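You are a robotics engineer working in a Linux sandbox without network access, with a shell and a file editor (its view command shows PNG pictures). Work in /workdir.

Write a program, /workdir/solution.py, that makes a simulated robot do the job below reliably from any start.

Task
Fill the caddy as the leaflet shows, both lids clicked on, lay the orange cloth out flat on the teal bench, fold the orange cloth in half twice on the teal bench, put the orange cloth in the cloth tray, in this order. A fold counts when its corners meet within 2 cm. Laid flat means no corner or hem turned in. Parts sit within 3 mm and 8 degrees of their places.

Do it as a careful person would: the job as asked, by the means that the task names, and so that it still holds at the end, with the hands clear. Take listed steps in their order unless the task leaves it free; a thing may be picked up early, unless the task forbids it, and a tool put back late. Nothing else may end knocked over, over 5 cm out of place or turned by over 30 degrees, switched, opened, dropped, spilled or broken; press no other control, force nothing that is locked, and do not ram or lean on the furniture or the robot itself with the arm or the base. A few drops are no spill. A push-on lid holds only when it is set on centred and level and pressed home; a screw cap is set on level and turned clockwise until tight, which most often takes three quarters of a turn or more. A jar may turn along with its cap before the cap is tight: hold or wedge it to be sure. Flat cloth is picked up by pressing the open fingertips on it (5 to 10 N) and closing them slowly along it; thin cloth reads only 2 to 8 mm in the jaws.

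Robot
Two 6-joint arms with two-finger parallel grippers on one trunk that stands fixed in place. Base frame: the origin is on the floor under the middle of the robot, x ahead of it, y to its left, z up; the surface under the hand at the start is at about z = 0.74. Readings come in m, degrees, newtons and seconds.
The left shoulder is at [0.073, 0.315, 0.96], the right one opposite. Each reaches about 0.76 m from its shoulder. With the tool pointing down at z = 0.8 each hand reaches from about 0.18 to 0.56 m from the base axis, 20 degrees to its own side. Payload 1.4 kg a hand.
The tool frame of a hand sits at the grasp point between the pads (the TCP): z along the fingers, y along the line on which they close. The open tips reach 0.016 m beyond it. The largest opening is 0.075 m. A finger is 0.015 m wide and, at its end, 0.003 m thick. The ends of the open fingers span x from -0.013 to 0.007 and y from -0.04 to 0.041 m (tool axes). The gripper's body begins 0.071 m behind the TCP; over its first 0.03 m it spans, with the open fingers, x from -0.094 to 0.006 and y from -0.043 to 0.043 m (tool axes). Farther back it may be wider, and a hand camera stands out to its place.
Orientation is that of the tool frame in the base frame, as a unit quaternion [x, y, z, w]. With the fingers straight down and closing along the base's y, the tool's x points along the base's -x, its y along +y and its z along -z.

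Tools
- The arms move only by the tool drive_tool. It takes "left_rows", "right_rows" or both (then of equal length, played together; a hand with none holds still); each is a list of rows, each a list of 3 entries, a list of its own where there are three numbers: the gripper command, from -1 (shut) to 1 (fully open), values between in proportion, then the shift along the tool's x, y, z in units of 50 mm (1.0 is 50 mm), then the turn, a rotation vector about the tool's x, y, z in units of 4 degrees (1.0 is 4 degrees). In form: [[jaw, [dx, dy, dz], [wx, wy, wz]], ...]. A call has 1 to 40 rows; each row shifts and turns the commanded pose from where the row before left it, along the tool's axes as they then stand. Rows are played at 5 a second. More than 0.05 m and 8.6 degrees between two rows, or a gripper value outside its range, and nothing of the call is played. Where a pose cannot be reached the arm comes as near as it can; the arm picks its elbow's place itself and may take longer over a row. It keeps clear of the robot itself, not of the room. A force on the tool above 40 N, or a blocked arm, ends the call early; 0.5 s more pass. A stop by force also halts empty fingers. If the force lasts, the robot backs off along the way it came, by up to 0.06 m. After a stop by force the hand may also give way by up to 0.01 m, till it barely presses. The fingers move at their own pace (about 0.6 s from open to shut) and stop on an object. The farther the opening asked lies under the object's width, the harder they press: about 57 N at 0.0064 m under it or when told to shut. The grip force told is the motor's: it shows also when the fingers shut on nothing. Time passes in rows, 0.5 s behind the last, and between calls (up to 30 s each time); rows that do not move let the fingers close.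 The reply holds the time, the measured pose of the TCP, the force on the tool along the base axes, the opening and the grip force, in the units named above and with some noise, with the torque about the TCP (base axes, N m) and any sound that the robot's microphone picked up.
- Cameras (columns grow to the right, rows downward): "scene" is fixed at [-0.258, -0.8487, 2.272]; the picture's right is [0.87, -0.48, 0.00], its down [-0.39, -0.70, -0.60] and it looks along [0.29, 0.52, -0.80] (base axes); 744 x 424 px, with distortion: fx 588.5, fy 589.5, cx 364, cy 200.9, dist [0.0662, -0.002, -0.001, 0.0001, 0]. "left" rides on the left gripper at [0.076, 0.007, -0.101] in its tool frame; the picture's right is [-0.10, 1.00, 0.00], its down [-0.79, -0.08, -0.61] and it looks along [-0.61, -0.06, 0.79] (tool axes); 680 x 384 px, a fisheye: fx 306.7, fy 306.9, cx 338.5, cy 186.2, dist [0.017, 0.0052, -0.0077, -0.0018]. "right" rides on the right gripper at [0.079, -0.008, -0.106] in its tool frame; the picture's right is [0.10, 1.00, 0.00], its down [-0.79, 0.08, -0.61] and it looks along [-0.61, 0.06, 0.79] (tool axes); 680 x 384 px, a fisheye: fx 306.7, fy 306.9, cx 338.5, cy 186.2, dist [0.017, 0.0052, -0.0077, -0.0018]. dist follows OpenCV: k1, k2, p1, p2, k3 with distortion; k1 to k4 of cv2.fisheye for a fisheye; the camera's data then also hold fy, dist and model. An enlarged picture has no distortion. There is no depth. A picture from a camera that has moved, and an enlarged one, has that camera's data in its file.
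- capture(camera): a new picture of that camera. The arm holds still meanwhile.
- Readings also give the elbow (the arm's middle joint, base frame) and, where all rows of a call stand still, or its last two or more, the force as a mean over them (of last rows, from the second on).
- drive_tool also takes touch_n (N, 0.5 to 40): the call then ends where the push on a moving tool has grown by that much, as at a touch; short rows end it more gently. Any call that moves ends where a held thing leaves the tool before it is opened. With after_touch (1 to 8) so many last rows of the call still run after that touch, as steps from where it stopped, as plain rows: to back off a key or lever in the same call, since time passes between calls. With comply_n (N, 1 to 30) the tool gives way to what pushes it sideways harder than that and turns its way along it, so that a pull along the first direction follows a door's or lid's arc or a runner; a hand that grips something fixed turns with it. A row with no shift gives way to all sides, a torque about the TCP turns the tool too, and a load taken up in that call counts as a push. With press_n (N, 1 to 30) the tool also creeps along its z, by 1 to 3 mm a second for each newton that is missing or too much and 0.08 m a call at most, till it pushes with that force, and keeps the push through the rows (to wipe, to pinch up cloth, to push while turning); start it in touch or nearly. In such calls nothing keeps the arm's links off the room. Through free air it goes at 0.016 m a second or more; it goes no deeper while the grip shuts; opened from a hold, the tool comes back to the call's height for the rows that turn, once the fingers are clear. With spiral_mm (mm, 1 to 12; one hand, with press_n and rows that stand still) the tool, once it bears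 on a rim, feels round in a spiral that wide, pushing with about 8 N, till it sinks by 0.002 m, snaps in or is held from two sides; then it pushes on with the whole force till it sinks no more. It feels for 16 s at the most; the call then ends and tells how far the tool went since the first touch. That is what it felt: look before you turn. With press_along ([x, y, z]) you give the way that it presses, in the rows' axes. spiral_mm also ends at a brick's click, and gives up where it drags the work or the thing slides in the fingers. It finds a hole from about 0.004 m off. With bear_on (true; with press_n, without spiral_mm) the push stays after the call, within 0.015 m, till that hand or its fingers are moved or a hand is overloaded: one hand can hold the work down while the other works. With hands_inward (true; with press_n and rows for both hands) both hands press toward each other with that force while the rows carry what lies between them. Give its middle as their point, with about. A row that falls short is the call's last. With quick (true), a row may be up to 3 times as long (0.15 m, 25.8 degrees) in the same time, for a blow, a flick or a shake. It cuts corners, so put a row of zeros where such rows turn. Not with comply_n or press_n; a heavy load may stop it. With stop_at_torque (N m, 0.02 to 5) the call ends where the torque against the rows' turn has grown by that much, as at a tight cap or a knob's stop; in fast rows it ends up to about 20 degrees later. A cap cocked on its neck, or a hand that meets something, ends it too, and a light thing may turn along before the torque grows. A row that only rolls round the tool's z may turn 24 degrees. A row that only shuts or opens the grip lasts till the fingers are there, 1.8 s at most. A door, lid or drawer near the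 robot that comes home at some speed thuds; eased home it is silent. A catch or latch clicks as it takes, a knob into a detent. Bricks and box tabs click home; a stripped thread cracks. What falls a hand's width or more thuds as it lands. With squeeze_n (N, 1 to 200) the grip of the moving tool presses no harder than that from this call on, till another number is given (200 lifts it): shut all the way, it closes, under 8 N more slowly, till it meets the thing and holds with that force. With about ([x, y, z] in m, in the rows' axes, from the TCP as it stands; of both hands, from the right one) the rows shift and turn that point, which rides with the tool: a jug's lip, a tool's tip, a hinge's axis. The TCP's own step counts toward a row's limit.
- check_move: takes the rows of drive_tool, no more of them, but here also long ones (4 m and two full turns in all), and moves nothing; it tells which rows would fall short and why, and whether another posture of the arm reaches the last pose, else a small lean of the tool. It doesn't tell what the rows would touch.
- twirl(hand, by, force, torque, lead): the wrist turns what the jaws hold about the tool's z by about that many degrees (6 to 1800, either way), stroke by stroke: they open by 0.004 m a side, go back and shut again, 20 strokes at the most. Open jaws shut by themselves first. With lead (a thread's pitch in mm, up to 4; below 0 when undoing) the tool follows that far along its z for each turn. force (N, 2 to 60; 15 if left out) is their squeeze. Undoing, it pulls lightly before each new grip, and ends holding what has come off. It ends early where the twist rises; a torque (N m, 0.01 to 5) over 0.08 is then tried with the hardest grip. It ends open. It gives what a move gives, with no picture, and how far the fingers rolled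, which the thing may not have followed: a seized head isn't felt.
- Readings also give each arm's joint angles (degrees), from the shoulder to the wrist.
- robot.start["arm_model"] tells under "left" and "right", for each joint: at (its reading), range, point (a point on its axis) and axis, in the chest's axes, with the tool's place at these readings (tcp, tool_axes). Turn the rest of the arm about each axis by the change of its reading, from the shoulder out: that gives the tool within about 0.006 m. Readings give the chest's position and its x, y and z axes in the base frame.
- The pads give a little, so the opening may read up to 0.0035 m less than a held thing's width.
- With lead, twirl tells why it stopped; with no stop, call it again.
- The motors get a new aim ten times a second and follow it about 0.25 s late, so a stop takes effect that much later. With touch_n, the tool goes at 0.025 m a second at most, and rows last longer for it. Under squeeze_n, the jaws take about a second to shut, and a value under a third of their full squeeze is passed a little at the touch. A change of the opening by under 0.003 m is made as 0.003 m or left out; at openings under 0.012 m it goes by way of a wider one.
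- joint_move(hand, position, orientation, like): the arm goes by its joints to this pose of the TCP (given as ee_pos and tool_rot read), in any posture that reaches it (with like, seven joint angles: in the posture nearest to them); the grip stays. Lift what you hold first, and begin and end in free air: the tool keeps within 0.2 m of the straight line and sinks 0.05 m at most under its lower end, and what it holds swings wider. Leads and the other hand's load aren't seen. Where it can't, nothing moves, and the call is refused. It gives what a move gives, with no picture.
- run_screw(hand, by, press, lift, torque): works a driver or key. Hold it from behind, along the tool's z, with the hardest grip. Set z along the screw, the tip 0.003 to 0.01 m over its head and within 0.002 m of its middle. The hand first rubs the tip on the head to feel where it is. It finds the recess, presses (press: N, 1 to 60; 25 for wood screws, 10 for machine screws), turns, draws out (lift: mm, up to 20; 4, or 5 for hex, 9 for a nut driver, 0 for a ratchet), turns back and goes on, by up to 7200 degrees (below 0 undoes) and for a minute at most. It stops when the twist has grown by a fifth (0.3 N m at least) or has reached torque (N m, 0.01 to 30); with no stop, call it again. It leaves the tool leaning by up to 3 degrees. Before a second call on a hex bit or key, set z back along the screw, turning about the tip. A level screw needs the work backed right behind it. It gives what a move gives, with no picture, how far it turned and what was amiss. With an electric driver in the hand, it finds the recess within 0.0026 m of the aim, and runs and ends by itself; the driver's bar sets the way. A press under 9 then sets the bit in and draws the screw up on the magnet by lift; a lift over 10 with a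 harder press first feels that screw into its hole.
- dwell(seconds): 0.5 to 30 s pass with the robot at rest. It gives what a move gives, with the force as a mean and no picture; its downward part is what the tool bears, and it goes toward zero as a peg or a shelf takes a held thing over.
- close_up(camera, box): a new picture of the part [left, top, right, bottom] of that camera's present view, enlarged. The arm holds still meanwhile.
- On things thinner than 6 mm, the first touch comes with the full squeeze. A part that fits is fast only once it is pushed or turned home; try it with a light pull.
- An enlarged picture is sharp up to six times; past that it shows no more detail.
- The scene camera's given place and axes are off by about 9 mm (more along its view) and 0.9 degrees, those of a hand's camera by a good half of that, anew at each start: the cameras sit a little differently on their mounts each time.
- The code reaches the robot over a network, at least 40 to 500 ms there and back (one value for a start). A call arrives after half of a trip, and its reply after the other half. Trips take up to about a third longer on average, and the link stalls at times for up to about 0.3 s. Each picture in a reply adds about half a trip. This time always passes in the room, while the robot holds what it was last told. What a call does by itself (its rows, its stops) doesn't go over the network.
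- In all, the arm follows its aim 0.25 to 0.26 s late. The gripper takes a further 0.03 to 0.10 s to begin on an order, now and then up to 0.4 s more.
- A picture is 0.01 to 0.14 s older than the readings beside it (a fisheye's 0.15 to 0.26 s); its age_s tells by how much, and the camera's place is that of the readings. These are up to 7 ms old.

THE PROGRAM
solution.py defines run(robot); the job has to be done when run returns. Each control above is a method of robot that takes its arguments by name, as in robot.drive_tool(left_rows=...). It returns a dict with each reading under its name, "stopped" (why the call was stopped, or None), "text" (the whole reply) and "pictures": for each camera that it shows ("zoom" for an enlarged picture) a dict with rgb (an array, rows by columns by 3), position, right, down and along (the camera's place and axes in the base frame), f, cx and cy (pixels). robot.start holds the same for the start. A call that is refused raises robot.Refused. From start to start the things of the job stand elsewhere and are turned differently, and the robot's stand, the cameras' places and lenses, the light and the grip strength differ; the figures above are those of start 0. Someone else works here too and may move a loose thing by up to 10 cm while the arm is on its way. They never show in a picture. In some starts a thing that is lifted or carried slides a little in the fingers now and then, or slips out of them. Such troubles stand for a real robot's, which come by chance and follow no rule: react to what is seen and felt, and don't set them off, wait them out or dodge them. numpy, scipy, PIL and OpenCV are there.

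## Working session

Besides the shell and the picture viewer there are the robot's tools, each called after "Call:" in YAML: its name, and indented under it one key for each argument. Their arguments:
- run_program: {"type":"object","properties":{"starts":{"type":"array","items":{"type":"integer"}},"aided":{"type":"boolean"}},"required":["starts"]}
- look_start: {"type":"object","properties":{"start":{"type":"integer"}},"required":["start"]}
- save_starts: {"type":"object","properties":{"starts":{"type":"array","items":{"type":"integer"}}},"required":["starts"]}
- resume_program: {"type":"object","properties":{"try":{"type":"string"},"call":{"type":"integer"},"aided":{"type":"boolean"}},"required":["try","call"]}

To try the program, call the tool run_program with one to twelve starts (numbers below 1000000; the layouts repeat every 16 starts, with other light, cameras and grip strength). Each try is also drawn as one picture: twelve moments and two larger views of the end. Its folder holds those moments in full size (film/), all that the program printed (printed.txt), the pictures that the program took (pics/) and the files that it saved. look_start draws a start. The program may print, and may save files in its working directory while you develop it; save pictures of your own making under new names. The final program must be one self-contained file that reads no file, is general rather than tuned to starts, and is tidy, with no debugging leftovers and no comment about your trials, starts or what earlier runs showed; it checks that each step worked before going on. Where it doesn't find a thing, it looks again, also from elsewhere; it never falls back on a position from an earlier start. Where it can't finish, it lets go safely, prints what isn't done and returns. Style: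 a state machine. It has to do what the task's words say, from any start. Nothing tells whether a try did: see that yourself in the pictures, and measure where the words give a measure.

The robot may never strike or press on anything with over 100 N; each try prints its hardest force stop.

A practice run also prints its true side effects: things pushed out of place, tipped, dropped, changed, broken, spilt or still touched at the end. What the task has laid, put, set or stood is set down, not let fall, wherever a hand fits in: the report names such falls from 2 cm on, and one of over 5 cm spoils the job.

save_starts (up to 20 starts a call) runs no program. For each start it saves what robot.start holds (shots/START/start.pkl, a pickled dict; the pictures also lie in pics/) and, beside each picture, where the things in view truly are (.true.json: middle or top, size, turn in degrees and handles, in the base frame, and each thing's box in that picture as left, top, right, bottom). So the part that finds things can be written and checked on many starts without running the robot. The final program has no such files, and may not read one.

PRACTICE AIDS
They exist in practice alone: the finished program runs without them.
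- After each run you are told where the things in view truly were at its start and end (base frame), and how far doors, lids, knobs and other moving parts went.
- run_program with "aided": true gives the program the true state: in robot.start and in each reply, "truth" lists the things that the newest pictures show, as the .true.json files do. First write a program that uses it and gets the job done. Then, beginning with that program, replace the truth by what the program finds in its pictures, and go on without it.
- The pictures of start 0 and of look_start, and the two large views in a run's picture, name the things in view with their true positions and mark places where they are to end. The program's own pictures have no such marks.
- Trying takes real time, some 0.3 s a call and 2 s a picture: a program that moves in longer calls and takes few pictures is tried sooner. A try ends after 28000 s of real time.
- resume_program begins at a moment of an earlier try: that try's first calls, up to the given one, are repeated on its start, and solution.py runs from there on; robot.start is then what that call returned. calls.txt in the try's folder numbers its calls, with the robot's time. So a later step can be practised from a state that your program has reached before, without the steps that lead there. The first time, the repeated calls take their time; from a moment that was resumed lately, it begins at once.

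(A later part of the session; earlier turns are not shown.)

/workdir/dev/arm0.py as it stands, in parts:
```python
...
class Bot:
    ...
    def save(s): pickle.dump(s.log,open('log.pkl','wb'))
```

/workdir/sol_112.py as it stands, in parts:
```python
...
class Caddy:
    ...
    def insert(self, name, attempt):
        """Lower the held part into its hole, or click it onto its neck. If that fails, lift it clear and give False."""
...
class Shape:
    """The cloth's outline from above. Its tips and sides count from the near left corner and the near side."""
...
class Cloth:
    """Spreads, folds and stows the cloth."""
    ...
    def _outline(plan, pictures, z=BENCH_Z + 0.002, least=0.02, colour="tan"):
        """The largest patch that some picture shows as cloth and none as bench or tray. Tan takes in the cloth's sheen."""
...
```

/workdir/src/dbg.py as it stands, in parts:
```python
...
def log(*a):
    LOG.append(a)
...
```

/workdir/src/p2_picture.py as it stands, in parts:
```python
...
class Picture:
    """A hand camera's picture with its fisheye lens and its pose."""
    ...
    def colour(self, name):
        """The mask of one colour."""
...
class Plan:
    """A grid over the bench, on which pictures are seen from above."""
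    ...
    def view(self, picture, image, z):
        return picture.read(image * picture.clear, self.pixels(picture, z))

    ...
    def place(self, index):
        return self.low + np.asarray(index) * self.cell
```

```bash
cd /workdir; sed -n 1,110p src/p2_picture.py; cat src/p4_hands.py | sed -n 1,233p
```

```text
# ------------------------------------------------------------------ pictures

HUES = {"red": (-12, 14), "orange": (17, 39), "tan": (17, 39), "yellow": (42, 68), "green": (100, 150),
        "teal": (155, 194), "blue": (200, 235)}
Outline = namedtuple("Outline", "points tangents inward")
Edges = namedtuple("Edges", "points misses slopes tried")


class Picture:
    """A hand camera's picture with its fisheye lens and its pose."""

    def __init__(self, data):
        self.rgb = data["rgb"]
        self.pose = Pose(np.array(data["position"], float),
                         squared_up(np.array([data["right"], data["down"], data["along"]]).T))
        self.focal = np.array([data["f"], data["fy"]])
        self.centre = np.array([data["cx"], data["cy"]])
        self.dist = np.array(data["dist"], float)
        smooth = cv2.GaussianBlur(self.rgb.astype(np.float32) / 255, (0, 0), 0.7)
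        self.hue, self.saturation, self.value = cv2.split(cv2.cvtColor(smooth, cv2.COLOR_RGB2HSV))
        light = (self.rgb.astype(np.float32) / 255) ** 2.2
        self.light = cv2.GaussianBlur(light, (0, 0), 0.7) * (100 / np.percentile(light[::4, ::4, 1], 70))
        self.tints = self.light @ np.float32([[1.5, 0, 0], [-0.35, -1, 0.4], [0, 1, 0]])
        self.clear = np.zeros(self.rgb.shape[:2], np.uint8)
        self.clear[2:-2, 2:-2] = 1
        rows, columns = np.indices(self.clear.shape)
        self.clear[np.hypot(columns - self.centre[0], rows - self.centre[1]) > 1.06 * self.focal[0]] = 0

    def _bend(self, square):
        k = self.dist
        square = np.minimum(square, 2.1)
        return 1 + square * (k[0] + square * (k[1] + square * (k[2] + square * k[3])))

    def project(self, points):
        local = to_local(self.pose, points)
        flat, depth = local[..., :2], local[..., 2:]
        off = norm(flat)[..., None] + 1e-12
        angle = np.arctan2(off, depth)
        return flat / off * angle * self._bend(angle ** 2) * self.focal + self.centre

    def colour(self, name):
        """The mask of one colour."""
        if name == "dark":
            return (self.value < 0.42) & (self.saturation < 0.33)
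        if name == "pale":
            return (self.value > 0.3) & (self.saturation < 0.29)
        if name == "bare":
            return self.saturation < 0.33
        low, high = HUES[name]
        floor = {"teal": 0.28, "orange": 0.55, "yellow": 0.5, "red": 0.45}.get(name, 0.38)
        return ((self.hue - low) % 360 < high - low) & (self.saturation > floor) & (self.value > 0.12)

    def mix(self, *weights):
        """A weighted sum of the channels, in linear light scaled to the picture's middle brightness."""
        return self.light @ np.float32(weights)

    @staticmethod
    def read(image, pixels, outside=0.0):
        """An image's values at an array of pixels."""
        pixels = np.asarray(pixels, np.float32)
        grid = pixels if pixels.ndim == 3 else pixels.reshape(-1, 1, 2)
        values = cv2.remap(image.astype(np.float32), grid, None, cv2.INTER_LINEAR,
                           borderMode=cv2.BORDER_CONSTANT, borderValue=[outside] * 3)
        return values.reshape(pixels.shape[:-1] + image.shape[2:])

    def shape(self, points):
        """The mask of the convex body that these points span."""
        mask = np.zeros_like(self.clear)
        points = points[to_local(self.pose, points)[:, 2] > -0.02]
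        if len(points) > 2:
            pixels = np.rint(self.project(points).clip(-20000, 20000)).astype(np.int32)
            cv2.fillConvexPoly(mask, cv2.convexHull(pixels), 1)
        return mask

    def hide(self, points):
        self.clear[self.shape(points) > 0] = 0

    def edges(self, image, outline, reach, floor):
        """Find where an image rises on the way out across an outline; any change counts in a colour image."""
        points, tangents, inward = outline
        at = self.project(points)
        along = unit(self.project(points + tangents * 1e-4) - at)
        out = along[:, ::-1] * [1, -1]
        out *= -np.sign(((self.project(points + inward * 1e-4) - at) * out).sum(1))[:, None]
        seen = np.all([self.read(self.clear, at + out * side) > 0.99 for side in (-2, 2)], 0) if len(at) else []
        if not np.any(seen):
            return Edges(np.zeros((0, 3)), np.zeros(0), np.zeros((0, 3)), 0)
        points, at, along, out = points[seen], at[seen], along[seen], out[seen]
        steps = np.arange(-reach - 3, reach + 3.01, 0.5)
        lines = at[:, None] + out[:, None] * steps[:, None]
        profile = sum(self.read(image, lines + along[:, None] * side) for side in (-1.5, 0, 1.5)) / 3
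        rise = gaussian_filter1d(profile, 1.4, axis=1, order=1) * 2
        rise = (norm(rise) if rise.ndim == 3 else rise) * (self.read(self.clear, lines) > 0.99)
        peaks = (rise >= np.roll(rise, 1, 1)) & (rise >= np.roll(rise, -1, 1)) & (np.abs(steps) <= reach)
        best = (rise * peaks * np.exp(-0.5 * (steps / reach) ** 2)).argmax(1).clip(1, len(steps) - 2)
        rows = np.arange(len(at))
        before, peak, after = (rise[rows, best + k] for k in (-1, 0, 1))
        found = peaks[rows, best] & (peak > floor) & (before != 0) & (after != 0)
        offset = steps[best] + 0.25 * (before - after) / np.minimum(before - 2 * peak + after, -1e-9)
        slopes = np.stack([((self.project(points + axis * 1e-5) - at) * out).sum(1) for axis in np.eye(3)], 1) / 1e-5
        return Edges(points[found], -offset[found], slopes[found], len(at))


def joined(outlines):
    return Outline(*map(np.vstack, zip(*outlines)))


def placed(pose, outline):


# ------------------------------------------------------------ looking and going

CRUISE = 0.95
ARM_GAP = 0.012
VIEWS = ((0, 0, 0, 0.36), (-50, 10, 15, 0.30), (45, 25, -15, 0.33), (-20, 35, 0, 0.40), (25, -8, 20, 0.30),
         (-75, 0, -15, 0.33), (70, 5, 10, 0.32))
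YAW_STEPS, LEAN_STEPS = (grid.ravel() for grid in np.meshgrid(np.arange(-120.0, 121, 6), np.arange(-60.0, 81, 4)))
SHELF = Plan((0.13, -0.25), (0.75, 0.8), 0.003)
Post = namedtuple("Post", "foot radius height")


class Hands(Motion):
    """Motion that is guided by the hand cameras."""

    def __init__(self, robot):
        super().__init__(robot)
        self.survey = Survey(self.arms.values())
        self.left, self.right = self.arms["left"], self.arms["right"]
        self.own = {self.left: "caddy", self.right: "tray"}
        self.posts, self.maps = {}, {}

    def look(self, arm, fixtures=(), search=False):
        """A posed picture; the named fixtures in it refine the calibration."""
        picture = self.survey.adopt(self.picture(arm.name), arm)
        picture.shows = [name for name in fixtures if self.survey.observe(picture, name, search)]
        return picture

    @staticmethod
    def viewing(arm, target, rot, distance, down=17.0, aside=0.0):
        """The tool's pose from which a target shows at these angles from the fingers' direction."""
        sight = unit(vec(-np.tan(np.radians(down)), np.tan(np.radians(aside)), 1))
        return Pose(target - rot @ (sight * distance + arm.mount.p), rot)

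    def facing(self, arm, target, yaw, distance):
        """The steepest view of a point that is in easy reach, or None."""
        goals = (self.viewing(arm, target, pointing(yaw, lean), distance) for lean in range(0, 50, 5))
        return next(filter(arm.comfortable, goals), None)

    @staticmethod
    def bearing(arm, point):
        return heading(point - arm.chain.base)

    def gaps(self, points, ignore=()):
        """How far points are from the fixed things, the robot's platform and the standing parts."""
        x, y, z = np.moveaxis(to_local(self.survey.pose_of("caddy"), points), -1, 0)
        caddy, tray = FIXTURES["caddy"], FIXTURES["tray"]
        across = np.abs(to_local(self.survey.pose_of("tray"), points)[..., :2]).max(-1)
        gaps = {"caddy": np.maximum.reduce([np.abs(x) - caddy.half[0], np.abs(y) - caddy.half[1], z - caddy.height]),
                "leaflet": np.maximum.reduce([0.05 + 0.6 * z - 0.8 * x, -0.19 - y, z - 0.26]),
                "walls": np.minimum(0.29 - x, 0.37 - y),
                "platform": norm(np.maximum(points[..., ::2] - PLATFORM_EDGE, 0)) - 0.008,
                "tray": np.maximum(np.abs(across - tray.half[0] + 0.003) - 0.003, z - tray.height)}
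        for name, (foot, radius, height) in self.posts.items():
            gaps[name] = np.maximum(norm(points[..., :2] - foot[:2]) - radius, points[..., 2] - foot[2] - height)
        cells = tuple(np.moveaxis(np.clip(SHELF.index(points), 0, np.array(SHELF.xy.shape[:2]) - 1).astype(int), -1, 0))
        if "covered" in self.maps:
            gaps["leaflet"] = np.maximum(gaps["leaflet"], self.maps["covered"][cells] - 0.3 * z - 0.005)
        if "cloth" in self.maps:
            gaps["cloth"] = np.maximum(self.maps["cloth"][cells] + 0.004, z - 0.055)
        return np.minimum.reduce([gap for name, gap in gaps.items() if name not in ignore])

    def clearance(self, arm, poses, opening, ignore=()):
        """How far a hand keeps from all things at each of several poses; only the fingers may touch the bench."""
        fingers, body = (carried(poses, points) for points in hand_points(opening))
        forearm = self.gaps(arm.balls(poses)[..., 5:, :]) - BALL_RADII[5:]
        return np.concatenate([self.gaps(fingers, ignore), self.gaps(body), body[..., 2] - BENCH_Z, forearm], -1).min(-1)

    def stances(self, wishes, opening, sag=0.0, gap=ARM_GAP):
        """The stances nearest to the wished ones that are in reach and clear of all things and of each other."""
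        options = []
        for arm, (tip, yaw, lean, roll) in wishes.items():
            yaws, leans = yaw + YAW_STEPS, lean + LEAN_STEPS
            poses = tipped(tip, yaws, leans, roll)
            costs = np.hypot(arm.strictness * YAW_STEPS, 1.3 * LEAN_STEPS)
            costs = 0.3 * costs if arm.laden else costs + 30 * (leans < -0.5)
            good = np.flatnonzero(arm.comfortable(poses, sag) & (leans > (-40 if arm.laden else -15)))
            clear = self.clearance(arm, picked(poses, good), arm.width if arm.laden else opening)
            if np.all(clear < 0):
                raise Trouble(f"the {arm.name} hand finds no room at {np.round(tip, 3)}")
            costs[good] = np.hypot(costs[good], 8000 * np.maximum(0.012 - clear, 0))
            good = good[clear >= 0]
            options.append((costs[good] ** 2, yaws[good], leans[good], arm.balls(picked(poses, good))))
        options += [(np.zeros(1), None, None, arm.balls(arm.pose)[None]) for arm in self.own if arm not in wishes]
        return {arm: wishes[arm]._replace(yaw=yaws[i], lean=leans[i])
                for arm, (_, yaws, leans, _), i in zip(wishes, options, self._pair(*options, gap))}

    @staticmethod
    def _pair(first, second, gap):
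        """The cheapest pair of two arms' options in which they keep clear of each other."""
        order = np.argsort(first[0][:, None] + second[0], axis=None)
        for start in range(0, min(len(order), 100000), 2000):
            i, j = np.divmod(order[start:start + 2000], len(second[0]))
            clear = np.flatnonzero(apart(first[3][i], second[3][j]) > gap)
            if len(clear):
                return i[clear[0]], j[clear[0]]
        raise Trouble("the hands would meet")

    def _course(self, ways, gap):
        """Joint readings along lists of wished stances, and the index of the wish that each is on its way to."""
        knots = {arm: np.array([vec(*stance) for stance in (arm.stance, *way)]) for arm, way in ways.items()}
        for way in knots.values():
            way[:, 3] = np.unwrap(way[:, 3], period=360)
        lengths = np.max([norm(np.diff(way, axis=0) * np.repeat([1, 0.002], 3)) for way in knots.values()], 0)
        paths, legs, last = {arm: [] for arm in ways}, [], {arm: way[0] for arm, way in knots.items()}
        for i, length in enumerate(lengths):
            for part in np.linspace(0, 1, int(length / 0.04) + 2)[1:]:
                wishes = {arm: way[i] + (way[i + 1] - way[i]) * part for arm, way in knots.items()}
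                stay = 0.0 if (i, part) == (len(lengths) - 1, 1) else 0.3
                wishes = {arm: Stance(wish[:3], *(wish + (last[arm] - wish) * stay)[3:5], wish[5]) for arm, wish in wishes.items()}
                for arm, stance in self.stances(wishes, max(arm.jaw for arm in ways), gap=gap).items():
                    last[arm] = vec(*stance)
                    paths[arm].append(arm.solve(tipped(*stance)))
                legs.append(i)
        return paths, legs

    def sweep(self, ways, step=0.015, **options):
        """Take the fingertips through lists of wished stances, with more room if the robot finds the arms too near."""
        for gap in ARM_GAP + np.array([0.0, 0.015, 0.03]):
            paths, legs = self._course(ways, gap)
            if self.through(paths, step, **options):
                return
            if self.reply["stopped"]:
                break
            leg = legs[np.argmin(sum(norm(path - arm.q) for arm, path in paths.items()))]
            ways, step = {arm: way[leg:] for arm, way in ways.items()}, step * 0.7
        raise Trouble(f"a move was stopped: {self.reply['stopped'] or 'out of reach'}")

    def raised(self, arm, pose, height):
        """A reachable pose at least this high, over or else behind the given one."""
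        lifted = shifted(pose, UP * max(height - pose.p[2], 0))
        yaw = self.bearing(arm, pose.p)
        for back, lean in itertools.product((0, 0.03, 0.06, 0.1, 0.15), (0, 8, 16, 25)):
            goal = Pose(lifted.p - towards(yaw) * back, turn(towards(yaw - 90) * np.radians(lean)) @ pose.R)
            if arm.reaches(goal):
                return goal
        raise Trouble(f"the {arm.name} hand has no room above {np.round(pose.p, 3)}")

    def swing(self, goals, step, detour=True, **options):
        """Turn each joint evenly, both arms together or one first, so that they keep clear of each other."""
        ways = {arm: np.linspace(arm.q, arm.joints_for(goals[arm]) if arm in goals else arm.q, 11) for arm in self.own}
        left, right = (arm.balls(stacked([arm.true_pose(q, arm.errors) for q in way])) for arm, way in ways.items())
        gaps, even = apart(left[:, None], right), np.arange(11)
        early, late = np.minimum(np.arange(21), 10), np.maximum(np.arange(21) - 10, 0)
        timing = max(((even, even), (early, late), (late, early)), key=lambda t: min(gaps[t][1:-1].min(), 2 * ARM_GAP))
        if detour and gaps[timing].min() < min(gaps[0, 0], ARM_GAP) - 0.008 and not any(arm.laden for arm in ways):
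            homes = {arm: self.home(arm) for arm in self.own}
            return self.swing(homes, step, False) and self.swing(goals, step, False, **options)
        return self.through({arm: ways[arm][steps[1:]] for arm, steps in zip(ways, timing) if arm in goals}, step,
                            **options)

    def travel(self, goals, height=CRUISE, **options):
        """Go up, across and down to the goals."""
        overs = {arm: self.raised(arm, goal, height) for arm, goal in goals.items()}
        low = any(goal.p[2] < height for goal in goals.values())
        for pace in (0.025, 0.015, 0.01):
            ups = {arm: self.raised(arm, arm.pose, height) for arm in goals if arm.pose.p[2] < height - 0.02}
            if ((not ups or self.straight(ups, pace)) and self.swing(overs, 1.6 * pace, **({} if low else options))
                    and (not low or self.straight(goals, pace, **options))):
                return
            if self.reply["stopped"]:
                break
        raise Trouble(f"a move was stopped: {self.reply['stopped'] or 'out of reach'}")

    @staticmethod
    def home(arm):
        """A pose on the hand's own side, high over the bench's front edge."""
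        yaw = np.sign(arm.chain.base[1]) * 25
        return Pose(vec(arm.chain.base[:2], 1.0) + towards(yaw) * 0.24, pointing(yaw))

    def park(self, *arms):
        self.travel({arm: self.home(arm) for arm in arms}, jaws=OPEN)

    def find_fixtures(self):
        """Look about until each hand has seen its own fingers and, roughly, the fixture on its side."""
        blind, places = set(self.own), {}
        for aside, out, yaw in ((0, 0.22, 0), (0.1, 0.22, 25), (-0.1, 0.22, -25), (0, 0.3, 0), (0.1, 0.27, -40),
                                (-0.1, 0.27, 40), (0, 0.18, 50), (0, 0.18, -50)):
            arms = [arm for arm in self.own if arm in blind or arm not in places]
            if not arms:
                break
            self.travel({arm: Pose(vec(arm.chain.base[:2] + [out, aside], 1.0), pointing(yaw, 8)) for arm in arms},
                        jaws=OPEN, rest=1)
            for arm in arms:
                picture = self.look(arm)
                if arm in blind and self.survey.observe_fingers(picture):
                    blind.remove(arm)
                place = self.survey.match(picture, self.own[arm])
                if place is not None:
                    places[arm] = vec(place[:2], BENCH_Z)
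        if len(places) < len(self.own):
            raise Trouble("the caddy or the tray was not found")
        return places

    def fixture_view(self, arm, target, swing, lean, roll, distance):
        tray, yaw = self.own[arm] == "tray", self.bearing(arm, target) + swing * np.sign(arm.chain.base[1])
        for more, farther, down in itertools.product((0, 10, 20), (0, 0.04, -0.03), (19, 25)):
            rot = turn(towards(yaw) * np.radians(roll)) @ pointing(yaw, lean + more)
            goal = self.viewing(arm, target, rot, distance + farther + 0.04 * tray, down + 6 * tray)
            if goal.p[2] > 0.9 and arm.comfortable(goal):
                return goal
        return None

    def calibrate(self):
        """Look at the fixtures from many sides, which tells how the arms truly stand."""
        places, seen = self.find_fixtures(), dict.fromkeys(self.own, 0)
        for view in VIEWS * 2:
            goals = {arm: self.fixture_view(arm, places[arm], *view) for arm in self.own if seen[arm] < 6}
            goals = {arm: goal for arm, goal in goals.items() if goal is not None}
            if goals:
                self.travel(goals, 0.9, rest=1)
            for arm in goals:
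                if self.look(arm, fixtures=[self.own[arm]], search=True).shows:
                    places[arm] = self.survey.pose_of(self.own[arm]).p
                    seen[arm] += 1
        if min(seen.values()) < 3:
            raise Trouble("the caddy or the tray was not seen clearly")
        for arm, other in ((self.left, self.right), (self.right, self.left)):
            self.park(other)
            self.look_across(arm, self.own[other])
        self.park(self.right)

    def look_across(self, arm, name):
        """Look at the other hand's fixture, which ties the two arms' calibrations together."""
        target, side = self.survey.pose_of(name).p, np.sign(arm.chain.base[1])
        for spot in ((0.33, 0.02 * side), (0.42, 0.08 * side), (0.25, 0.0)):
            yaw = heading(target - vec(spot, 0))
            goal = Pose(vec(spot, 1.02), pointing(yaw, 25))
            if arm.comfortable(goal):
                self.travel({arm: goal}, rest=1)
                if self.look(arm, fixtures=[name], search=True).shows:
                    return
```

```bash
mkdir -p /tmp/m && cd /workdir && cat > /tmp/m/mont.py <<'E'
import sys, json, numpy as np, cv2
sys.path.insert(0,'/workdir')
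import sol_112 as S
from PIL import Image
def load(run, n):
    num, cam = n[:-1], {'L':'left','R':'right'}[n[-1]]
    b=f'/workdir/runs/{run}/pics/{num}_{cam}'
    d=json.load(open(b+'.json')); d['rgb']=np.array(Image.open(b+'.png').convert('RGB'))
    return S.Picture(d)
def tile(run,n,half=.125,px=300):
    p=load(run,n)
    Z=S.Plan((0.13,-0.65),(0.8,0.5),0.002)
    m=Z.view(p,p.colour('orange'),S.BENCH_Z+.006)>.5
    k,lab,st,cen=cv2.connectedComponentsWithStats(np.uint8(m))
    i=1+st[1:,4].argmax()
    c=Z.place(cen[i][::-1])
    pl=S.Plan(c[:2]-half,c[:2]+half,2*half/px)
    im=pl.view(p,p.rgb,S.BENCH_Z+.006)
    im=np.uint8(np.clip(im,0,255))[::-1,::-1].copy()
    im=cv2.resize(im,(px,px))
    cv2.putText(im,run[-3:]+' '+n,(3,14),0,.45,(255,255,255),1)
    return im
rows=[]
for spec in sys.argv[2:]:
    run,ns=spec.split(':')
    rows.append([tile('113_start'+run,n) for n in ns.split(',')])
w=max(map(len,rows))
im=np.vstack([np.hstack(r+[np.zeros_like(r[0])]*(w-len(r))) for r in rows])
Image.fromarray(im).save(sys.argv[1])
E
python3 /tmp/m/mont.py /tmp/m/a.png 258:800L,801R,835L,836R,860R 263:656L,679L,709L,732L,760L 263:657R,680R,733R,785R,809R 259:436L,466L,490L,520L,544R; sed -n 158,176p src/p2_picture.py
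```

```text
class Plan:
    """A grid over the bench, on which pictures are seen from above."""

    def __init__(self, low, high, cell):
        self.low, self.cell = np.array(low), cell
        self.xy = np.stack(np.meshgrid(*(np.arange(a, b, cell) for a, b in zip(low, high)), indexing="ij"), -1)

    def pixels(self, picture, z):
        return picture.project(np.dstack([self.xy, np.full(self.xy.shape[:2], z)]))

    def view(self, picture, image, z):
        return picture.read(image * picture.clear, self.pixels(picture, z))

    def index(self, points):
        return (np.asarray(points)[..., :2] - self.low) / self.cell

    def place(self, index):
        return self.low + np.asarray(index) * self.cellTraceback (most recent call last):
  File "/tmp/m/mont.py", line 26, in <module>
    rows.append([tile('113_start'+run,n) for n in ns.split(',')])
                 ~~~~^^^^^^^^^^^^^^^^^^^
  File "/tmp/m/mont.py", line 18, in tile
    im=pl.view(p,p.rgb,S.BENCH_Z+.006)
  File "/workdir/sol_112.py", line 699, in view
    return picture.read(image * picture.clear, self.pixels(picture, z))
                        ~~~~~~^~~~~~~~~~~~~~~
ValueError: operands could not be broadcast together with shapes (384,680,3) (384,680) 
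```

View /tmp/m/a.png

```text
The path /tmp/m/a.png does not exist. Please provide a valid path.
```

```bash
cd /workdir && sed -i 's/im=pl.view(p,p.rgb,S.BENCH_Z+.006)/im=p.read(p.rgb,pl.pixels(p,S.BENCH_Z+.006))/' /tmp/m/mont.py && python3 /tmp/m/mont.py /tmp/m/a.png 258:800L,801R,835L,836R,860R 263:656L,679L,709L,732L,760L 263:657R,680R,733R,785R,809R 259:436L,466L,490L,520L,544R
```

```text
(no output)
```

View /tmp/m/a.png

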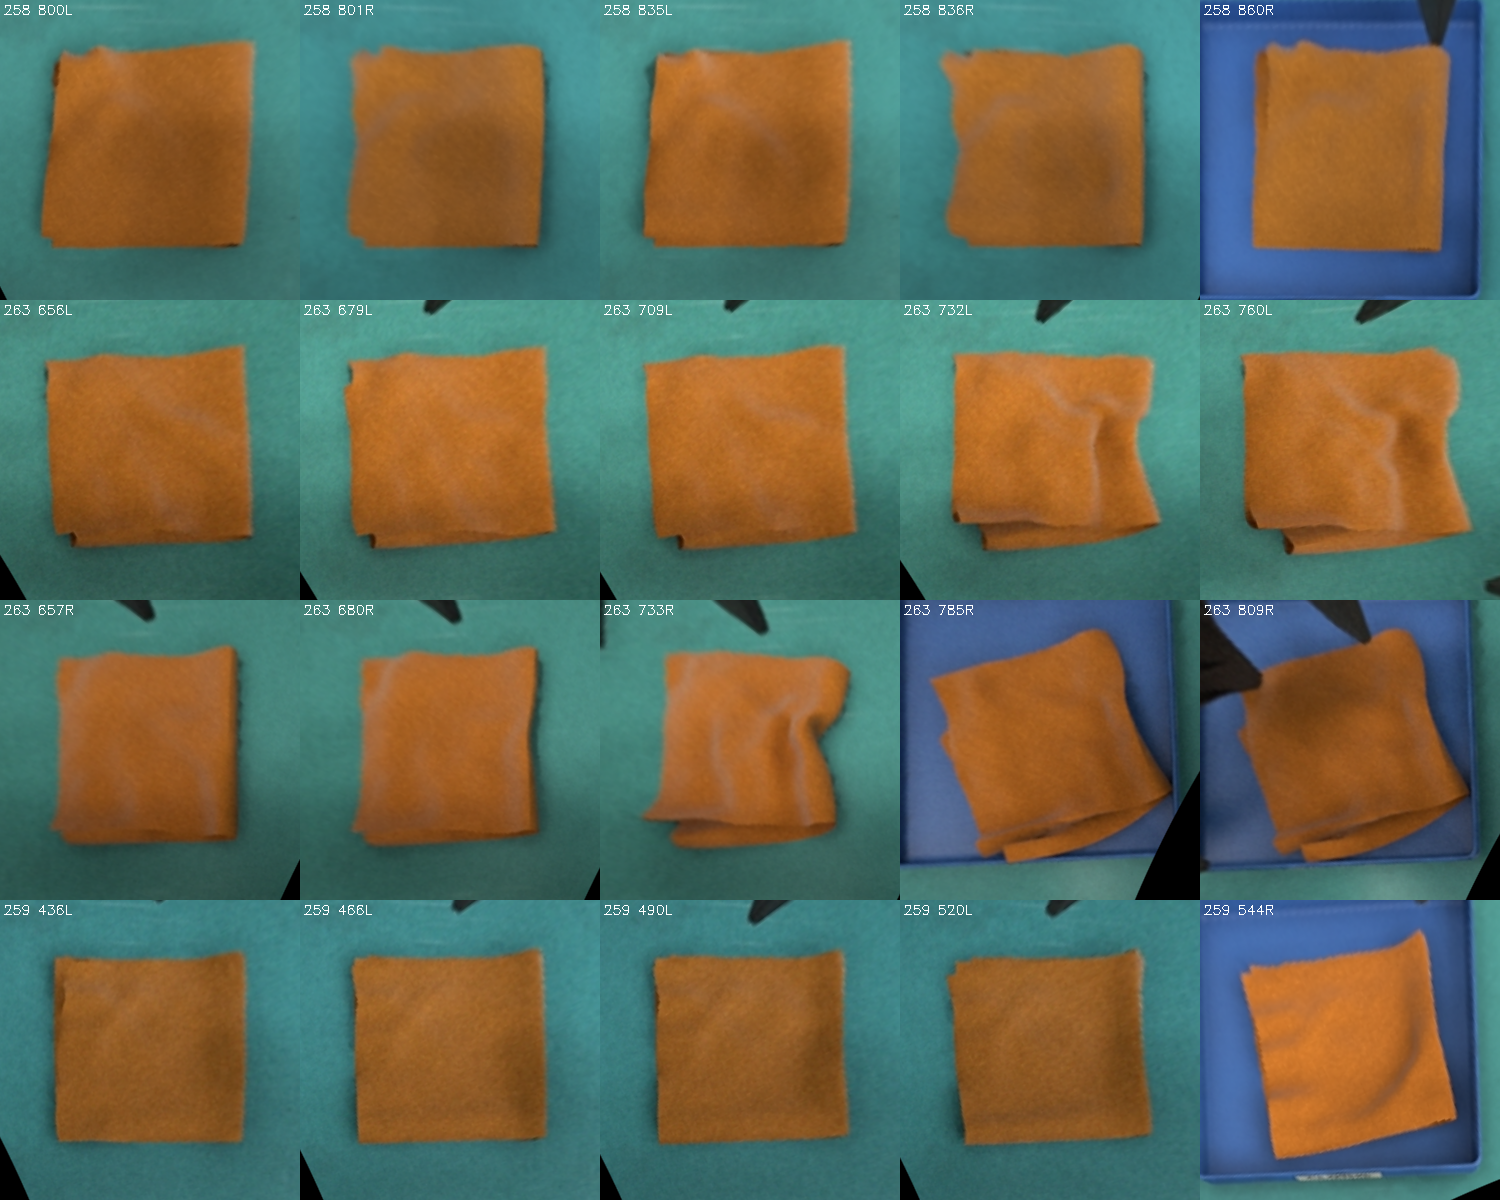

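```bash
cd /workdir; grep -rIl -i "minutes left" --include=*.txt --include=*.md --include=*.log . 2>/dev/null | head; for s in 256 257 258 259 261 263 264 265 267 269 270 271; do echo "$s $(wc -l < runs/113_start$s/calls.txt) calls, first/last pic: $(stat -c %y runs/113_start$s/pics/000_right.png 2>/dev/null| cut -c12-19) $(stat -c %y runs/113_start$s/printed.txt | cut -c12-19)"; done; stat -c %y sol_112.py
```

```text
256 469 calls, first/last pic: 00:00:00 16:11:53
257 480 calls, first/last pic: 00:00:00 16:21:13
258 799 calls, first/last pic: 00:00:00 16:38:09
259 495 calls, first/last pic: 00:00:00 16:15:01
261 634 calls, first/last pic: 00:00:00 16:24:55
263 747 calls, first/last pic: 00:00:00 16:26:54
264 451 calls, first/last pic: 00:00:00 16:12:54
265 488 calls, first/last pic: 00:00:00 16:12:15
267 523 calls, first/last pic: 00:00:00 16:16:00
269 641 calls, first/last pic: 00:00:00 16:20:37
270 416 calls, first/last pic: 00:00:00 16:13:01
271 951 calls, first/last pic: 00:00:00 16:35:24
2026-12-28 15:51:53.890709098 +0000
```

Call:
save_starts:
  starts: [0]

```text
shots/0: start.pkl, pics/000_scene.true.json, pics/000_right.true.json, pics/000_left.true.json
```

```bash
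cd /workdir && cat > /tmp/m/met.py <<'E'
import sys, json, os, glob, numpy as np, cv2
sys.path.insert(0,'/workdir')
import sol_112 as S
from PIL import Image
def load(b):
    d=json.load(open(b+'.json')); d['rgb']=np.array(Image.open(b+'.png').convert('RGB'))
    return S.Picture(d)
def met(run,ns):
    ps=[load(f"/workdir/runs/{run}/pics/{n[:-1]}_{dict(L='left',R='right')[n[-1]]}") for n in ns]
    o=S.Cloth._outline(S.ZONE,ps,colour='orange'); sh=S.Shape(o)
    f=np.float32(o); r=cv2.minAreaRect(f*1000)[1]
    return f"fill {sh.area*1e6/r[0]/r[1]:.3f} sol {sh.area/cv2.contourArea(cv2.convexHull(f)):.3f} A {sh.area/S.CLOTH**2:.3f} L {np.round(sh.lengths*1000).astype(int)}"
T={256:('21.3','439L 463L 494L','519R 521R'),257:('16.8','480L 511L','534R 536R'),258:('41.5','800L 835L','860R 862R'),259:('23.3','436L 466L 490L 520L','544R 546R'),
261:('19.7','640L 668L','692R 694R'),263:('45.7','656L 679L 709L 732L 760L','785R 787R'),264:('15.4','442L 476L','500R 502R'),265:('18.4','410L 436L 460L 489L','513R 515R'),
267:('19.7','518L 550L','574R 576R'),269:('14.8','583L 619L 642L 672L','697R 699R'),270:('20.1','410L 439L','465R 467R'),271:('12.7','960L 989L','')}
for s,(res,bench,tray) in T.items():
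    print('==',s,res)
    for n in bench.split(): print('   ',n,met(f'113_start{s}',[n]))
    if tray: print('    TRAY',met(f'113_start{s}',tray.split()))
print('263 last',met('113_start263',['809R','811R']), '265 last', met('113_start265',['535R','537R']))
E
python3 /tmp/m/met.py
```

```text
== 256 21.3
    439L fill 0.934 sol 0.960 A 0.260 L [161 153 158 148]
    463L fill 0.933 sol 0.953 A 0.247 L [156 144 150 154]
    494L fill 0.929 sol 0.950 A 0.250 L [157 145 154 152]
    TRAY fill 0.913 sol 0.952 A 0.252 L [160 150 144 157]
== 257 16.8
    480L fill 0.920 sol 0.959 A 0.261 L [153 153 163 152]
    511L fill 0.944 sol 0.965 A 0.272 L [162 153 166 155]
    TRAY fill 0.912 sol 0.959 A 0.248 L [156 141 153 159]
== 258 41.5
    800L fill 0.905 sol 0.955 A 0.285 L [171 167 158 158]
    835L fill 0.906 sol 0.961 A 0.281 L [170 164 159 157]
    TRAY fill 0.935 sol 0.951 A 0.269 L [153 160 153 166]
== 259 23.3
    436L fill 0.955 sol 0.971 A 0.250 L [154 150 156 148]
    466L fill 0.940 sol 0.954 A 0.249 L [156 148 153 151]
    490L fill 0.942 sol 0.955 A 0.248 L [154 146 153 154]
    520L fill 0.920 sol 0.954 A 0.246 L [154 146 152 153]
    TRAY fill 0.907 sol 0.934 A 0.250 L [152 146 148 161]
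== 261 19.7
    640L fill 0.937 sol 0.962 A 0.261 L [155 153 164 154]
    668L fill 0.911 sol 0.963 A 0.261 L [155 154 165 150]
    TRAY fill 0.924 sol 0.951 A 0.264 L [156 150 160 161]
== 263 45.7
    656L fill 0.933 sol 0.961 A 0.268 L [163 153 163 156]
    679L fill 0.922 sol 0.950 A 0.267 L [162 151 163 158]
    709L fill 0.937 sol 0.960 A 0.269 L [165 154 161 157]
    732L fill 0.876 sol 0.930 A 0.256 L [157 145 151 168]
    760L fill 0.872 sol 0.936 A 0.290 L [173 155 166 168]
    TRAY fill 0.858 sol 0.927 A 0.267 L [154 158 151 170]
== 264 15.4
    442L fill 0.928 sol 0.953 A 0.269 L [160 158 152 160]
    476L fill 0.945 sol 0.962 A 0.273 L [163 162 155 156]
    TRAY fill 0.941 sol 0.961 A 0.256 L [154 153 152 155]
== 265 18.4
    410L fill 0.941 sol 0.964 A 0.259 L [159 153 155 155]
    436L fill 0.945 sol 0.967 A 0.259 L [159 152 156 154]
    460L fill 0.877 sol 0.943 A 0.238 L [148 157 136 155]
    489L fill 0.914 sol 0.950 A 0.246 L [150 156 146 153]
    TRAY fill 0.893 sol 0.950 A 0.236 L [148 157 140 149]
== 267 19.7
    518L fill 0.929 sol 0.969 A 0.271 L [158 159 164 155]
    550L fill 0.927 sol 0.961 A 0.270 L [159 158 164 154]
    TRAY fill 0.919 sol 0.951 A 0.276 L [156 163 160 161]
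== 269 14.8
    583L fill 0.926 sol 0.952 A 0.275 L [166 155 160 158]
    619L fill 0.936 sol 0.963 A 0.267 L [162 155 160 152]
    642L fill 0.948 sol 0.965 A 0.261 L [161 146 159 158]
    672L fill 0.932 sol 0.960 A 0.263 L [161 148 160 157]
    TRAY fill 0.932 sol 0.967 A 0.269 L [163 151 152 167]
== 270 20.1
    410L fill 0.900 sol 0.961 A 0.266 L [164 154 161 151]
    439L fill 0.899 sol 0.963 A 0.269 L [164 156 163 150]
    TRAY fill 0.924 sol 0.945 A 0.268 L [150 154 159 166]
== 271 12.7
    960L fill 0.924 sol 0.966 A 0.274 L [160 161 161 156]
    989L fill 0.908 sol 0.964 A 0.285 L [164 161 167 158]
263 last fill 0.869 sol 0.938 A 0.264 L [151 158 156 170] 265 last fill 0.885 sol 0.949 A 0.234 L [148 158 140 146]
```

```bash
cd /workdir; for d in runs/109_* runs/111_*; do echo "== $d"; grep -h -E "take|stow|END|TRAY|draw" $d/say.txt | cut -c1-150 | tail -8; done | head -120
```

```text
== runs/109_start196
checkpoint 203 draw_top t=0
checkpoint 228 take_packet t=0
TROUBLE take_packet 241 Trouble('not all layers are in the fingers') take_packet 
checkpoint 251 take_packet t=0
> stow_packet 264 
checkpoint 273 draw_top t=0
== runs/109_start200
== runs/109_start207
checkpoint 234 draw_top t=0
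checkpoint 258 take_packet t=0
> stow_packet 271 
checkpoint 280 draw_top t=0
== runs/109_start210
checkpoint 256 draw_top t=0
checkpoint 283 take_packet t=0
> stow_packet 295 
checkpoint 303 draw_top t=0
== runs/109_start212
checkpoint 172 draw_top t=0
checkpoint 199 take_packet t=0
TROUBLE take_packet 212 Trouble('not all layers are in the fingers') take_packet 
checkpoint 222 take_packet t=0
> stow_packet 235 
checkpoint 243 draw_top t=0
== runs/109_start216
== runs/109_start223
== runs/109_start226
checkpoint 341 draw_top t=0
checkpoint 366 take_packet t=0
> stow_packet 379 
checkpoint 387 draw_top t=0
== runs/109_start228
checkpoint 295 draw_top t=0
checkpoint 320 take_packet t=0
> stow_packet 333 
checkpoint 341 draw_top t=0
== runs/109_start232
== runs/109_start239
checkpoint 293 draw_top t=0
checkpoint 319 take_packet t=0
> stow_packet 332 
checkpoint 341 draw_top t=0
== runs/109_start242
checkpoint 332 draw_top t=0
checkpoint 359 take_packet t=0
> stow_packet 371 
checkpoint 379 draw_top t=0
== runs/111_start146
checkpoint 201 draw_top t=0
checkpoint 231 take_packet t=0
> stow_packet 244 
== runs/111_start155
> take_part 40 dispenser
> take_part 70 steel lid
> take_part 98 tube
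> take_part 127 green lid
> take_part 154 dropper
> take_part 185 blower
== runs/111_start196
checkpoint 212 draw_top t=0
checkpoint 239 take_packet t=0
> stow_packet 252 
== runs/111_start200
== runs/111_start226
checkpoint 199 take_packet t=0
TROUBLE take_packet 212 Trouble('not all layers are in the fingers') take_packet 
checkpoint 222 draw_top t=0
checkpoint 249 take_packet t=0
TROUBLE take_packet 262 Trouble('not all layers are in the fingers') take_packet 
checkpoint 272 draw_top t=0
checkpoint 299 take_packet t=0
> stow_packet 312 
== runs/111_start232
== runs/111_start239
checkpoint 300 draw_top t=0
checkpoint 329 take_packet t=0
> stow_packet 342 
== runs/111_start242
checkpoint 286 draw_top t=0
checkpoint 313 take_packet t=0
> stow_packet 326 
== runs/111_start244
checkpoint 204 draw_top t=0
checkpoint 230 take_packet t=0
TROUBLE take_packet 243 Trouble('not all layers are in the fingers') take_packet 
checkpoint 253 draw_top t=0
checkpoint 278 take_packet t=0
> stow_packet 291 
== runs/111_start248
checkpoint 303 draw_top t=0
checkpoint 334 take_packet t=0
TROUBLE take_packet 347 Trouble('not all layers are in the fingers') take_packet 
checkpoint 357 draw_top t=0
checkpoint 384 take_packet t=0
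> stow_packet 396 
== runs/111_start249
> take_part 40 dispenser
> take_part 70 steel lid
> take_part 101 tube
> take_part 132 green lid
> take_part 162 dropper
> take_part 194 blower
== runs/111_start255
```

```bash
cd /workdir; cat src/dbg.py src/x0.py | head -90; sed -n 1,109p src/z0.py | grep -n -i -E "log|pkl|outline" ; python3 - <<'E'
import pickle
L=pickle.load(open('/workdir/runs/111_start226/log.pkl','rb'))
print(type(L), len(L))
if isinstance(L,list):
    for e in L[-6:]: print(str(e)[:500])
else: print(list(L)[:20])
E
grep -h -E -i "width|w=|PACK|packet " runs/111_start226/say.txt | cut -c1-200 | tail
```

```text
import pickle as _pk, time as _tm, os as _os, traceback as _tb
LOG = []
def log(*a):
    LOG.append(a)
def say(*a):
    LOG.append(('say', ' '.join(np.array2string(x, precision=4, suppress_small=True, max_line_width=200) if isinstance(x, np.ndarray) else (f'{x:.4f}' if isinstance(x, float) else str(x)) for x in a)))
def dump():
    _pk.dump(LOG, open('log.pkl', 'wb'))
    open('say.txt', 'w').write('\n'.join(e[1] for e in LOG if e[0] == 'say')+'\n')
_call = Motion.call
def _logged(self, control, **arguments):
    r = _call(self, control, **arguments)
    self.calls = getattr(self, 'calls', 0) + 1
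    if r.get('truth'): self.truth = {**getattr(self,'truth',{}), **{t['name']: t for t in r['truth'] if 'centre' in t or 'bench' in t['name']}}
    LOG.append(('call', self.calls, control, arguments, r))
    return r
Motion.call = _logged
_look = Hands.look
def _looked(self, arm, *a, **k):
    p = _look(self, arm, *a, **k)
    LOG.append(('look', self.calls, arm.name, tuple(p.pose), tuple(p.tool), p.opening, self.survey.state.copy()))
    return p
Hands.look = _looked
def truth(m, name):
    return {**{t['name']: t for t in m.robot.start.get('truth', []) if 'centre' in t or 'bench' in t['name']}, **getattr(m, 'truth', {})}[name]
def gauge(m):
    if 'centre' not in truth(m,'cloth tray'): m.truth['cloth tray']['centre']=m.truth['cloth tray']['top']
    return vec((m.survey.pose_of('caddy').p[:2] - truth(m, 'cleaning caddy')['centre'][:2] + m.survey.pose_of('tray').p[:2] - truth(m, 'cloth tray')['centre'][:2]) / 2, 0)
class _P(_pk.Pickler):
    def persistent_id(self, o):
        if o is _ROBOT[0]: return 'robot'
        if isinstance(o, type) and globals().get(o.__name__) is o and o.__module__ == __name__: return 'class:' + o.__name__
class _U(_pk.Unpickler):
    def persistent_load(self, i): return _ROBOT[0] if i == 'robot' else globals()[i[6:]]
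_ROBOT = [None]
def checkpoint(m, obj=None, tag=''):
    say('checkpoint', m.calls, tag, 't=%.0f' % m.reply.get('time_s',0))
    reply, m.reply = m.reply, {k: v for k, v in m.reply.items() if k != 'pictures'}
    _P(open('ck%d.pkl' % m.calls, 'wb')).dump(obj or m); m.reply = reply
def restore(path):
    o = _U(open(path, 'rb')).load(); m = getattr(o, 'hands', o)
    m.__dict__.setdefault('maps',{}); m.__dict__.setdefault('snaps',0)
    for a in m.arms.values(): a.__dict__.setdefault('astray', False); a.chain=Chain(_ROBOT[0].start['arm_model'][a.name], np.array(_ROBOT[0].start['chest position'])) if 'FAKE' in globals() else a.chain
    return o
def guarded(robot, work):
    _ROBOT[0] = robot
    try: work(robot)
    except Exception as e: say("EXC",repr(e),[(f.name,f.lineno) for f in _tb.extract_tb(e.__traceback__)][1:]); print("EXC",repr(e)[:150])
    finally: dump()
def run(robot): guarded(robot, work)
def corners(m): return np.array(truth(m,'orange cloth')['own_corners'])+gauge(m)
def mm(a): return str((np.asarray(a)*1e3).round().astype(int).tolist())
def tell(m,tag):
    t=truth(m,'orange cloth'); say(tag,m.calls,'open',t['lies_open'],'top',t['top_z'],mm(corners(m)))
def _js(s):
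    import json; return json.load(open(f'/workdir/shots/{s}/pics/000_scene.true.json'))['things']
def layout(robot):
    if 'FAKE' in globals(): return FAKE
    def key(T): return np.array([t for t in T if t['name']=='orange cloth'][0]['own_corners'])
    k=int(np.argmin([np.abs(key(_js(s))-key(robot.start['truth'])).sum() for s in range(16)]))
    base=_pk.load(open(f'/workdir/shots/{k}/start.pkl','rb'))['pictures']['scene']
    return k+16*int(norm(np.array(base['position'])-robot.start['pictures']['scene']['position'])>1e-3)
def begin(robot):
    """fresh: calibrate; resumed: the checkpoint whose hands stand as now"""
    import glob
    if 'FAKE' in globals():
        m=restore(glob.glob('/workdir/runs/018_start0/ck*.pkl')[0]); m.posts={}; m.variant=FAKE; m.stage=0
        for a in m.arms.values(): a.told=a.chain.forward(a.q)
        if _os.environ.get('XY'):
            X,Y=map(float,_os.environ['XY'].split(',')); m.survey.state[38:40]=X-.005,Y+.26; m.survey.state[41:43]=X-.105,Y-.4
            m.posts={n:Post(to_world(m.survey.pose_of('caddy'),vec(x,y,.006)),r,.1) for n,(x,y,r) in HOLES.items()}
        return m
    if RESUME=='auto':
        import glob
        q=np.array(robot.start['left_joint angles']+robot.start['right_joint angles']) if 'left_ee_pos' in robot.start else None
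        run,call=eval(open('/workdir/next.txt').read())[nth(FIRST)]; ck=sorted(glob.glob('/workdir/runs/%s/ck*.pkl'%run),key=lambda f:int(f.split('ck')[-1][:-4])); m=restore([f for f in ck if int(f.split('ck')[-1][:-4])<=call][-1])
        m.calls=call; m.call('dwell',seconds=.5)
        for a in m.arms.values(): a.jaw=a.width*(a.width>.005); a.astray=True; m.regain(a)
        return m
    if RESUME: return restore('/workdir/runs/%s.pkl'%RESUME)
    m=Hands(robot); m.variant=layout(robot); m.stage=0; m.calibrate()
    m.truth={**{t['name']:t for t in robot.start['truth'] if 'centre' in t},**m.truth}; checkpoint(m); return m
21:    log('see',m.calls,tag,s.outline[:,:2],s.tips[:,:2],c)
27:    k=_keen(o,t) if 'FAKE' not in globals() else FAKEKEEN.pop(0) if FAKEKEEN else 90; KEEN.append(k); log('keen',JOB[0].hands.calls,o[:,:2],t); return k
67:_ol=Cloth._outline
73:Cloth._outline=staticmethod(_lo)
80:    Cloth._outline=staticmethod(_fo)
<class 'list'> 502
('call', 321, 'capture', {'camera': 'right'}, {'stopped': None, 'text': 'taken', 'taken': '', 'truth': [{'name': 'blue pump dispenser', 'centre': [0.413, 0.322, 0.777], 'size': [0.044, 0.044, 0.075], 'yaw': -68.0, 'tilt': 0, 'foot_top_z': [0.74, 0.815]}, {'name': 'white swab tube', 'centre': [0.389, 0.248, 0.779], 'size': [0.026, 0.026, 0.079], 'yaw': -22.0, 'tilt': 0, 'foot_top_z': [0.74, 0.819]}, {'name': 'yellow cleaner dropper', 'centre': [0.452, 0.469, 0.785], 'size': [0.03, 0.03, 0.09], 'y
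('look', 321, 'right', (array([ 0.21870589, -0.43314395,  1.13591645]), array([[-0.43306756,  0.65401329,  0.62025729],
       [ 0.90135946,  0.31567666,  0.29647828],
       [-0.00190002,  0.6874699 , -0.72621038]])), (array([ 0.30770109, -0.39220921,  1.0300258 ]), array([[-0.93700132, -0.33660244,  0.09342018],
       [-0.33580902,  0.94160978,  0.02456274],
       [-0.09623323, -0.00835602, -0.99532374]])), 0.0, array([-7.21603226e-04, -2.81967739e-03,  6.17261260e-03,  7.19552999e-03,
     
('see', 321, 'tray', array([[ 0.356, -0.398],
       [ 0.358, -0.4  ],
       [ 0.358, -0.402],
       [ 0.358, -0.404],
       [ 0.358, -0.406],
       [ 0.358, -0.408],
       [ 0.358, -0.41 ],
       [ 0.358, -0.412],
       [ 0.358, -0.414],
       [ 0.358, -0.416],
       [ 0.358, -0.418],
       [ 0.358, -0.42 ],
       [ 0.358, -0.422],
       [ 0.358, -0.424],
       [ 0.36 , -0.426],
       [ 0.36 , -0.428],
       [ 0.36 , -0.43 ],
       [ 0.36 , -0.432],
       [ 0.36 , -0.434],
    
('say', 'see tray 321 A0.25 U0.757 at [434, -368] len [152, 154, 155, 154] blunt [1, 2, 0, 4] open 0.27 top 17 MAX 7 xy 7 [[2, -3, 5], [-3, 4, 6], [1, -1, 6], [0, -1, 5]]')
('say', '> finish 321 ')
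('call', 322, 'drive_tool', {'left_rows': [[1.0, [-0.065659, -0.0001988, -0.0968658], [0.007374, -0.6023767, -0.0152017]], [1.0, [0.0001609, -0.1019109, -0.0133374], [0.2545486, -0.0595167, 0.1098633]], [1.0, [-0.0003533, -0.0034567, -0.0087109], [0.0060807, -0.044319, 0.0007352]], [1.0, [-0.0003805, -0.0034604, -0.0087083], [0.0060807, -0.044319, 0.0007352]], [1.0, [-0.0003719, -0.003464, -0.0087232], [0.0061444, -0.0443106, 0.0007693]], [1.0, [-0.0003991, -0.0034677, -0.0087205], [0.0061444, -
checkpoint 199 take_packet t=0
TROUBLE take_packet 212 Trouble('not all layers are in the fingers') take_packet 
see packet 222 A0.23 U0.779 at [404, 49] len [141, 148, 137, 157] blunt [4, 0, -12, 4] open 0.25 top 25 MAX 14 xy 14 [[1, -8, 1], [-1, 6, 2], [1, 2, 2], [-2, -2, 1]]
see packet 249 A0.24 U0.771 at [405, 51] len [144, 150, 142, 158] blunt [4, 0, -9, 5] open 0.25 top 26 MAX 18 xy 18 [[2, -9, 1], [-2, 9, 1], [1, 3, 1], [-1, -3, 1]]
checkpoint 249 take_packet t=0
TROUBLE take_packet 262 Trouble('not all layers are in the fingers') take_packet 
see packet 272 A0.22 U0.787 at [404, 62] len [129, 150, 135, 157] blunt [3, -4, -9, 3] open 0.24 top 29 MAX 23 xy 23 [[5, -11, 1], [-8, 9, 1], [1, 4, 1], [2, -3, 1]]
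see packet 299 A0.24 U0.775 at [403, 65] len [134, 152, 145, 155] blunt [2, -3, -8, 3] open 0.25 top 28 MAX 24 xy 24 [[5, -11, 1], [-9, 9, 0], [1, 4, 4], [2, -3, 1]]
checkpoint 299 take_packet t=0
> stow_packet 312 
```

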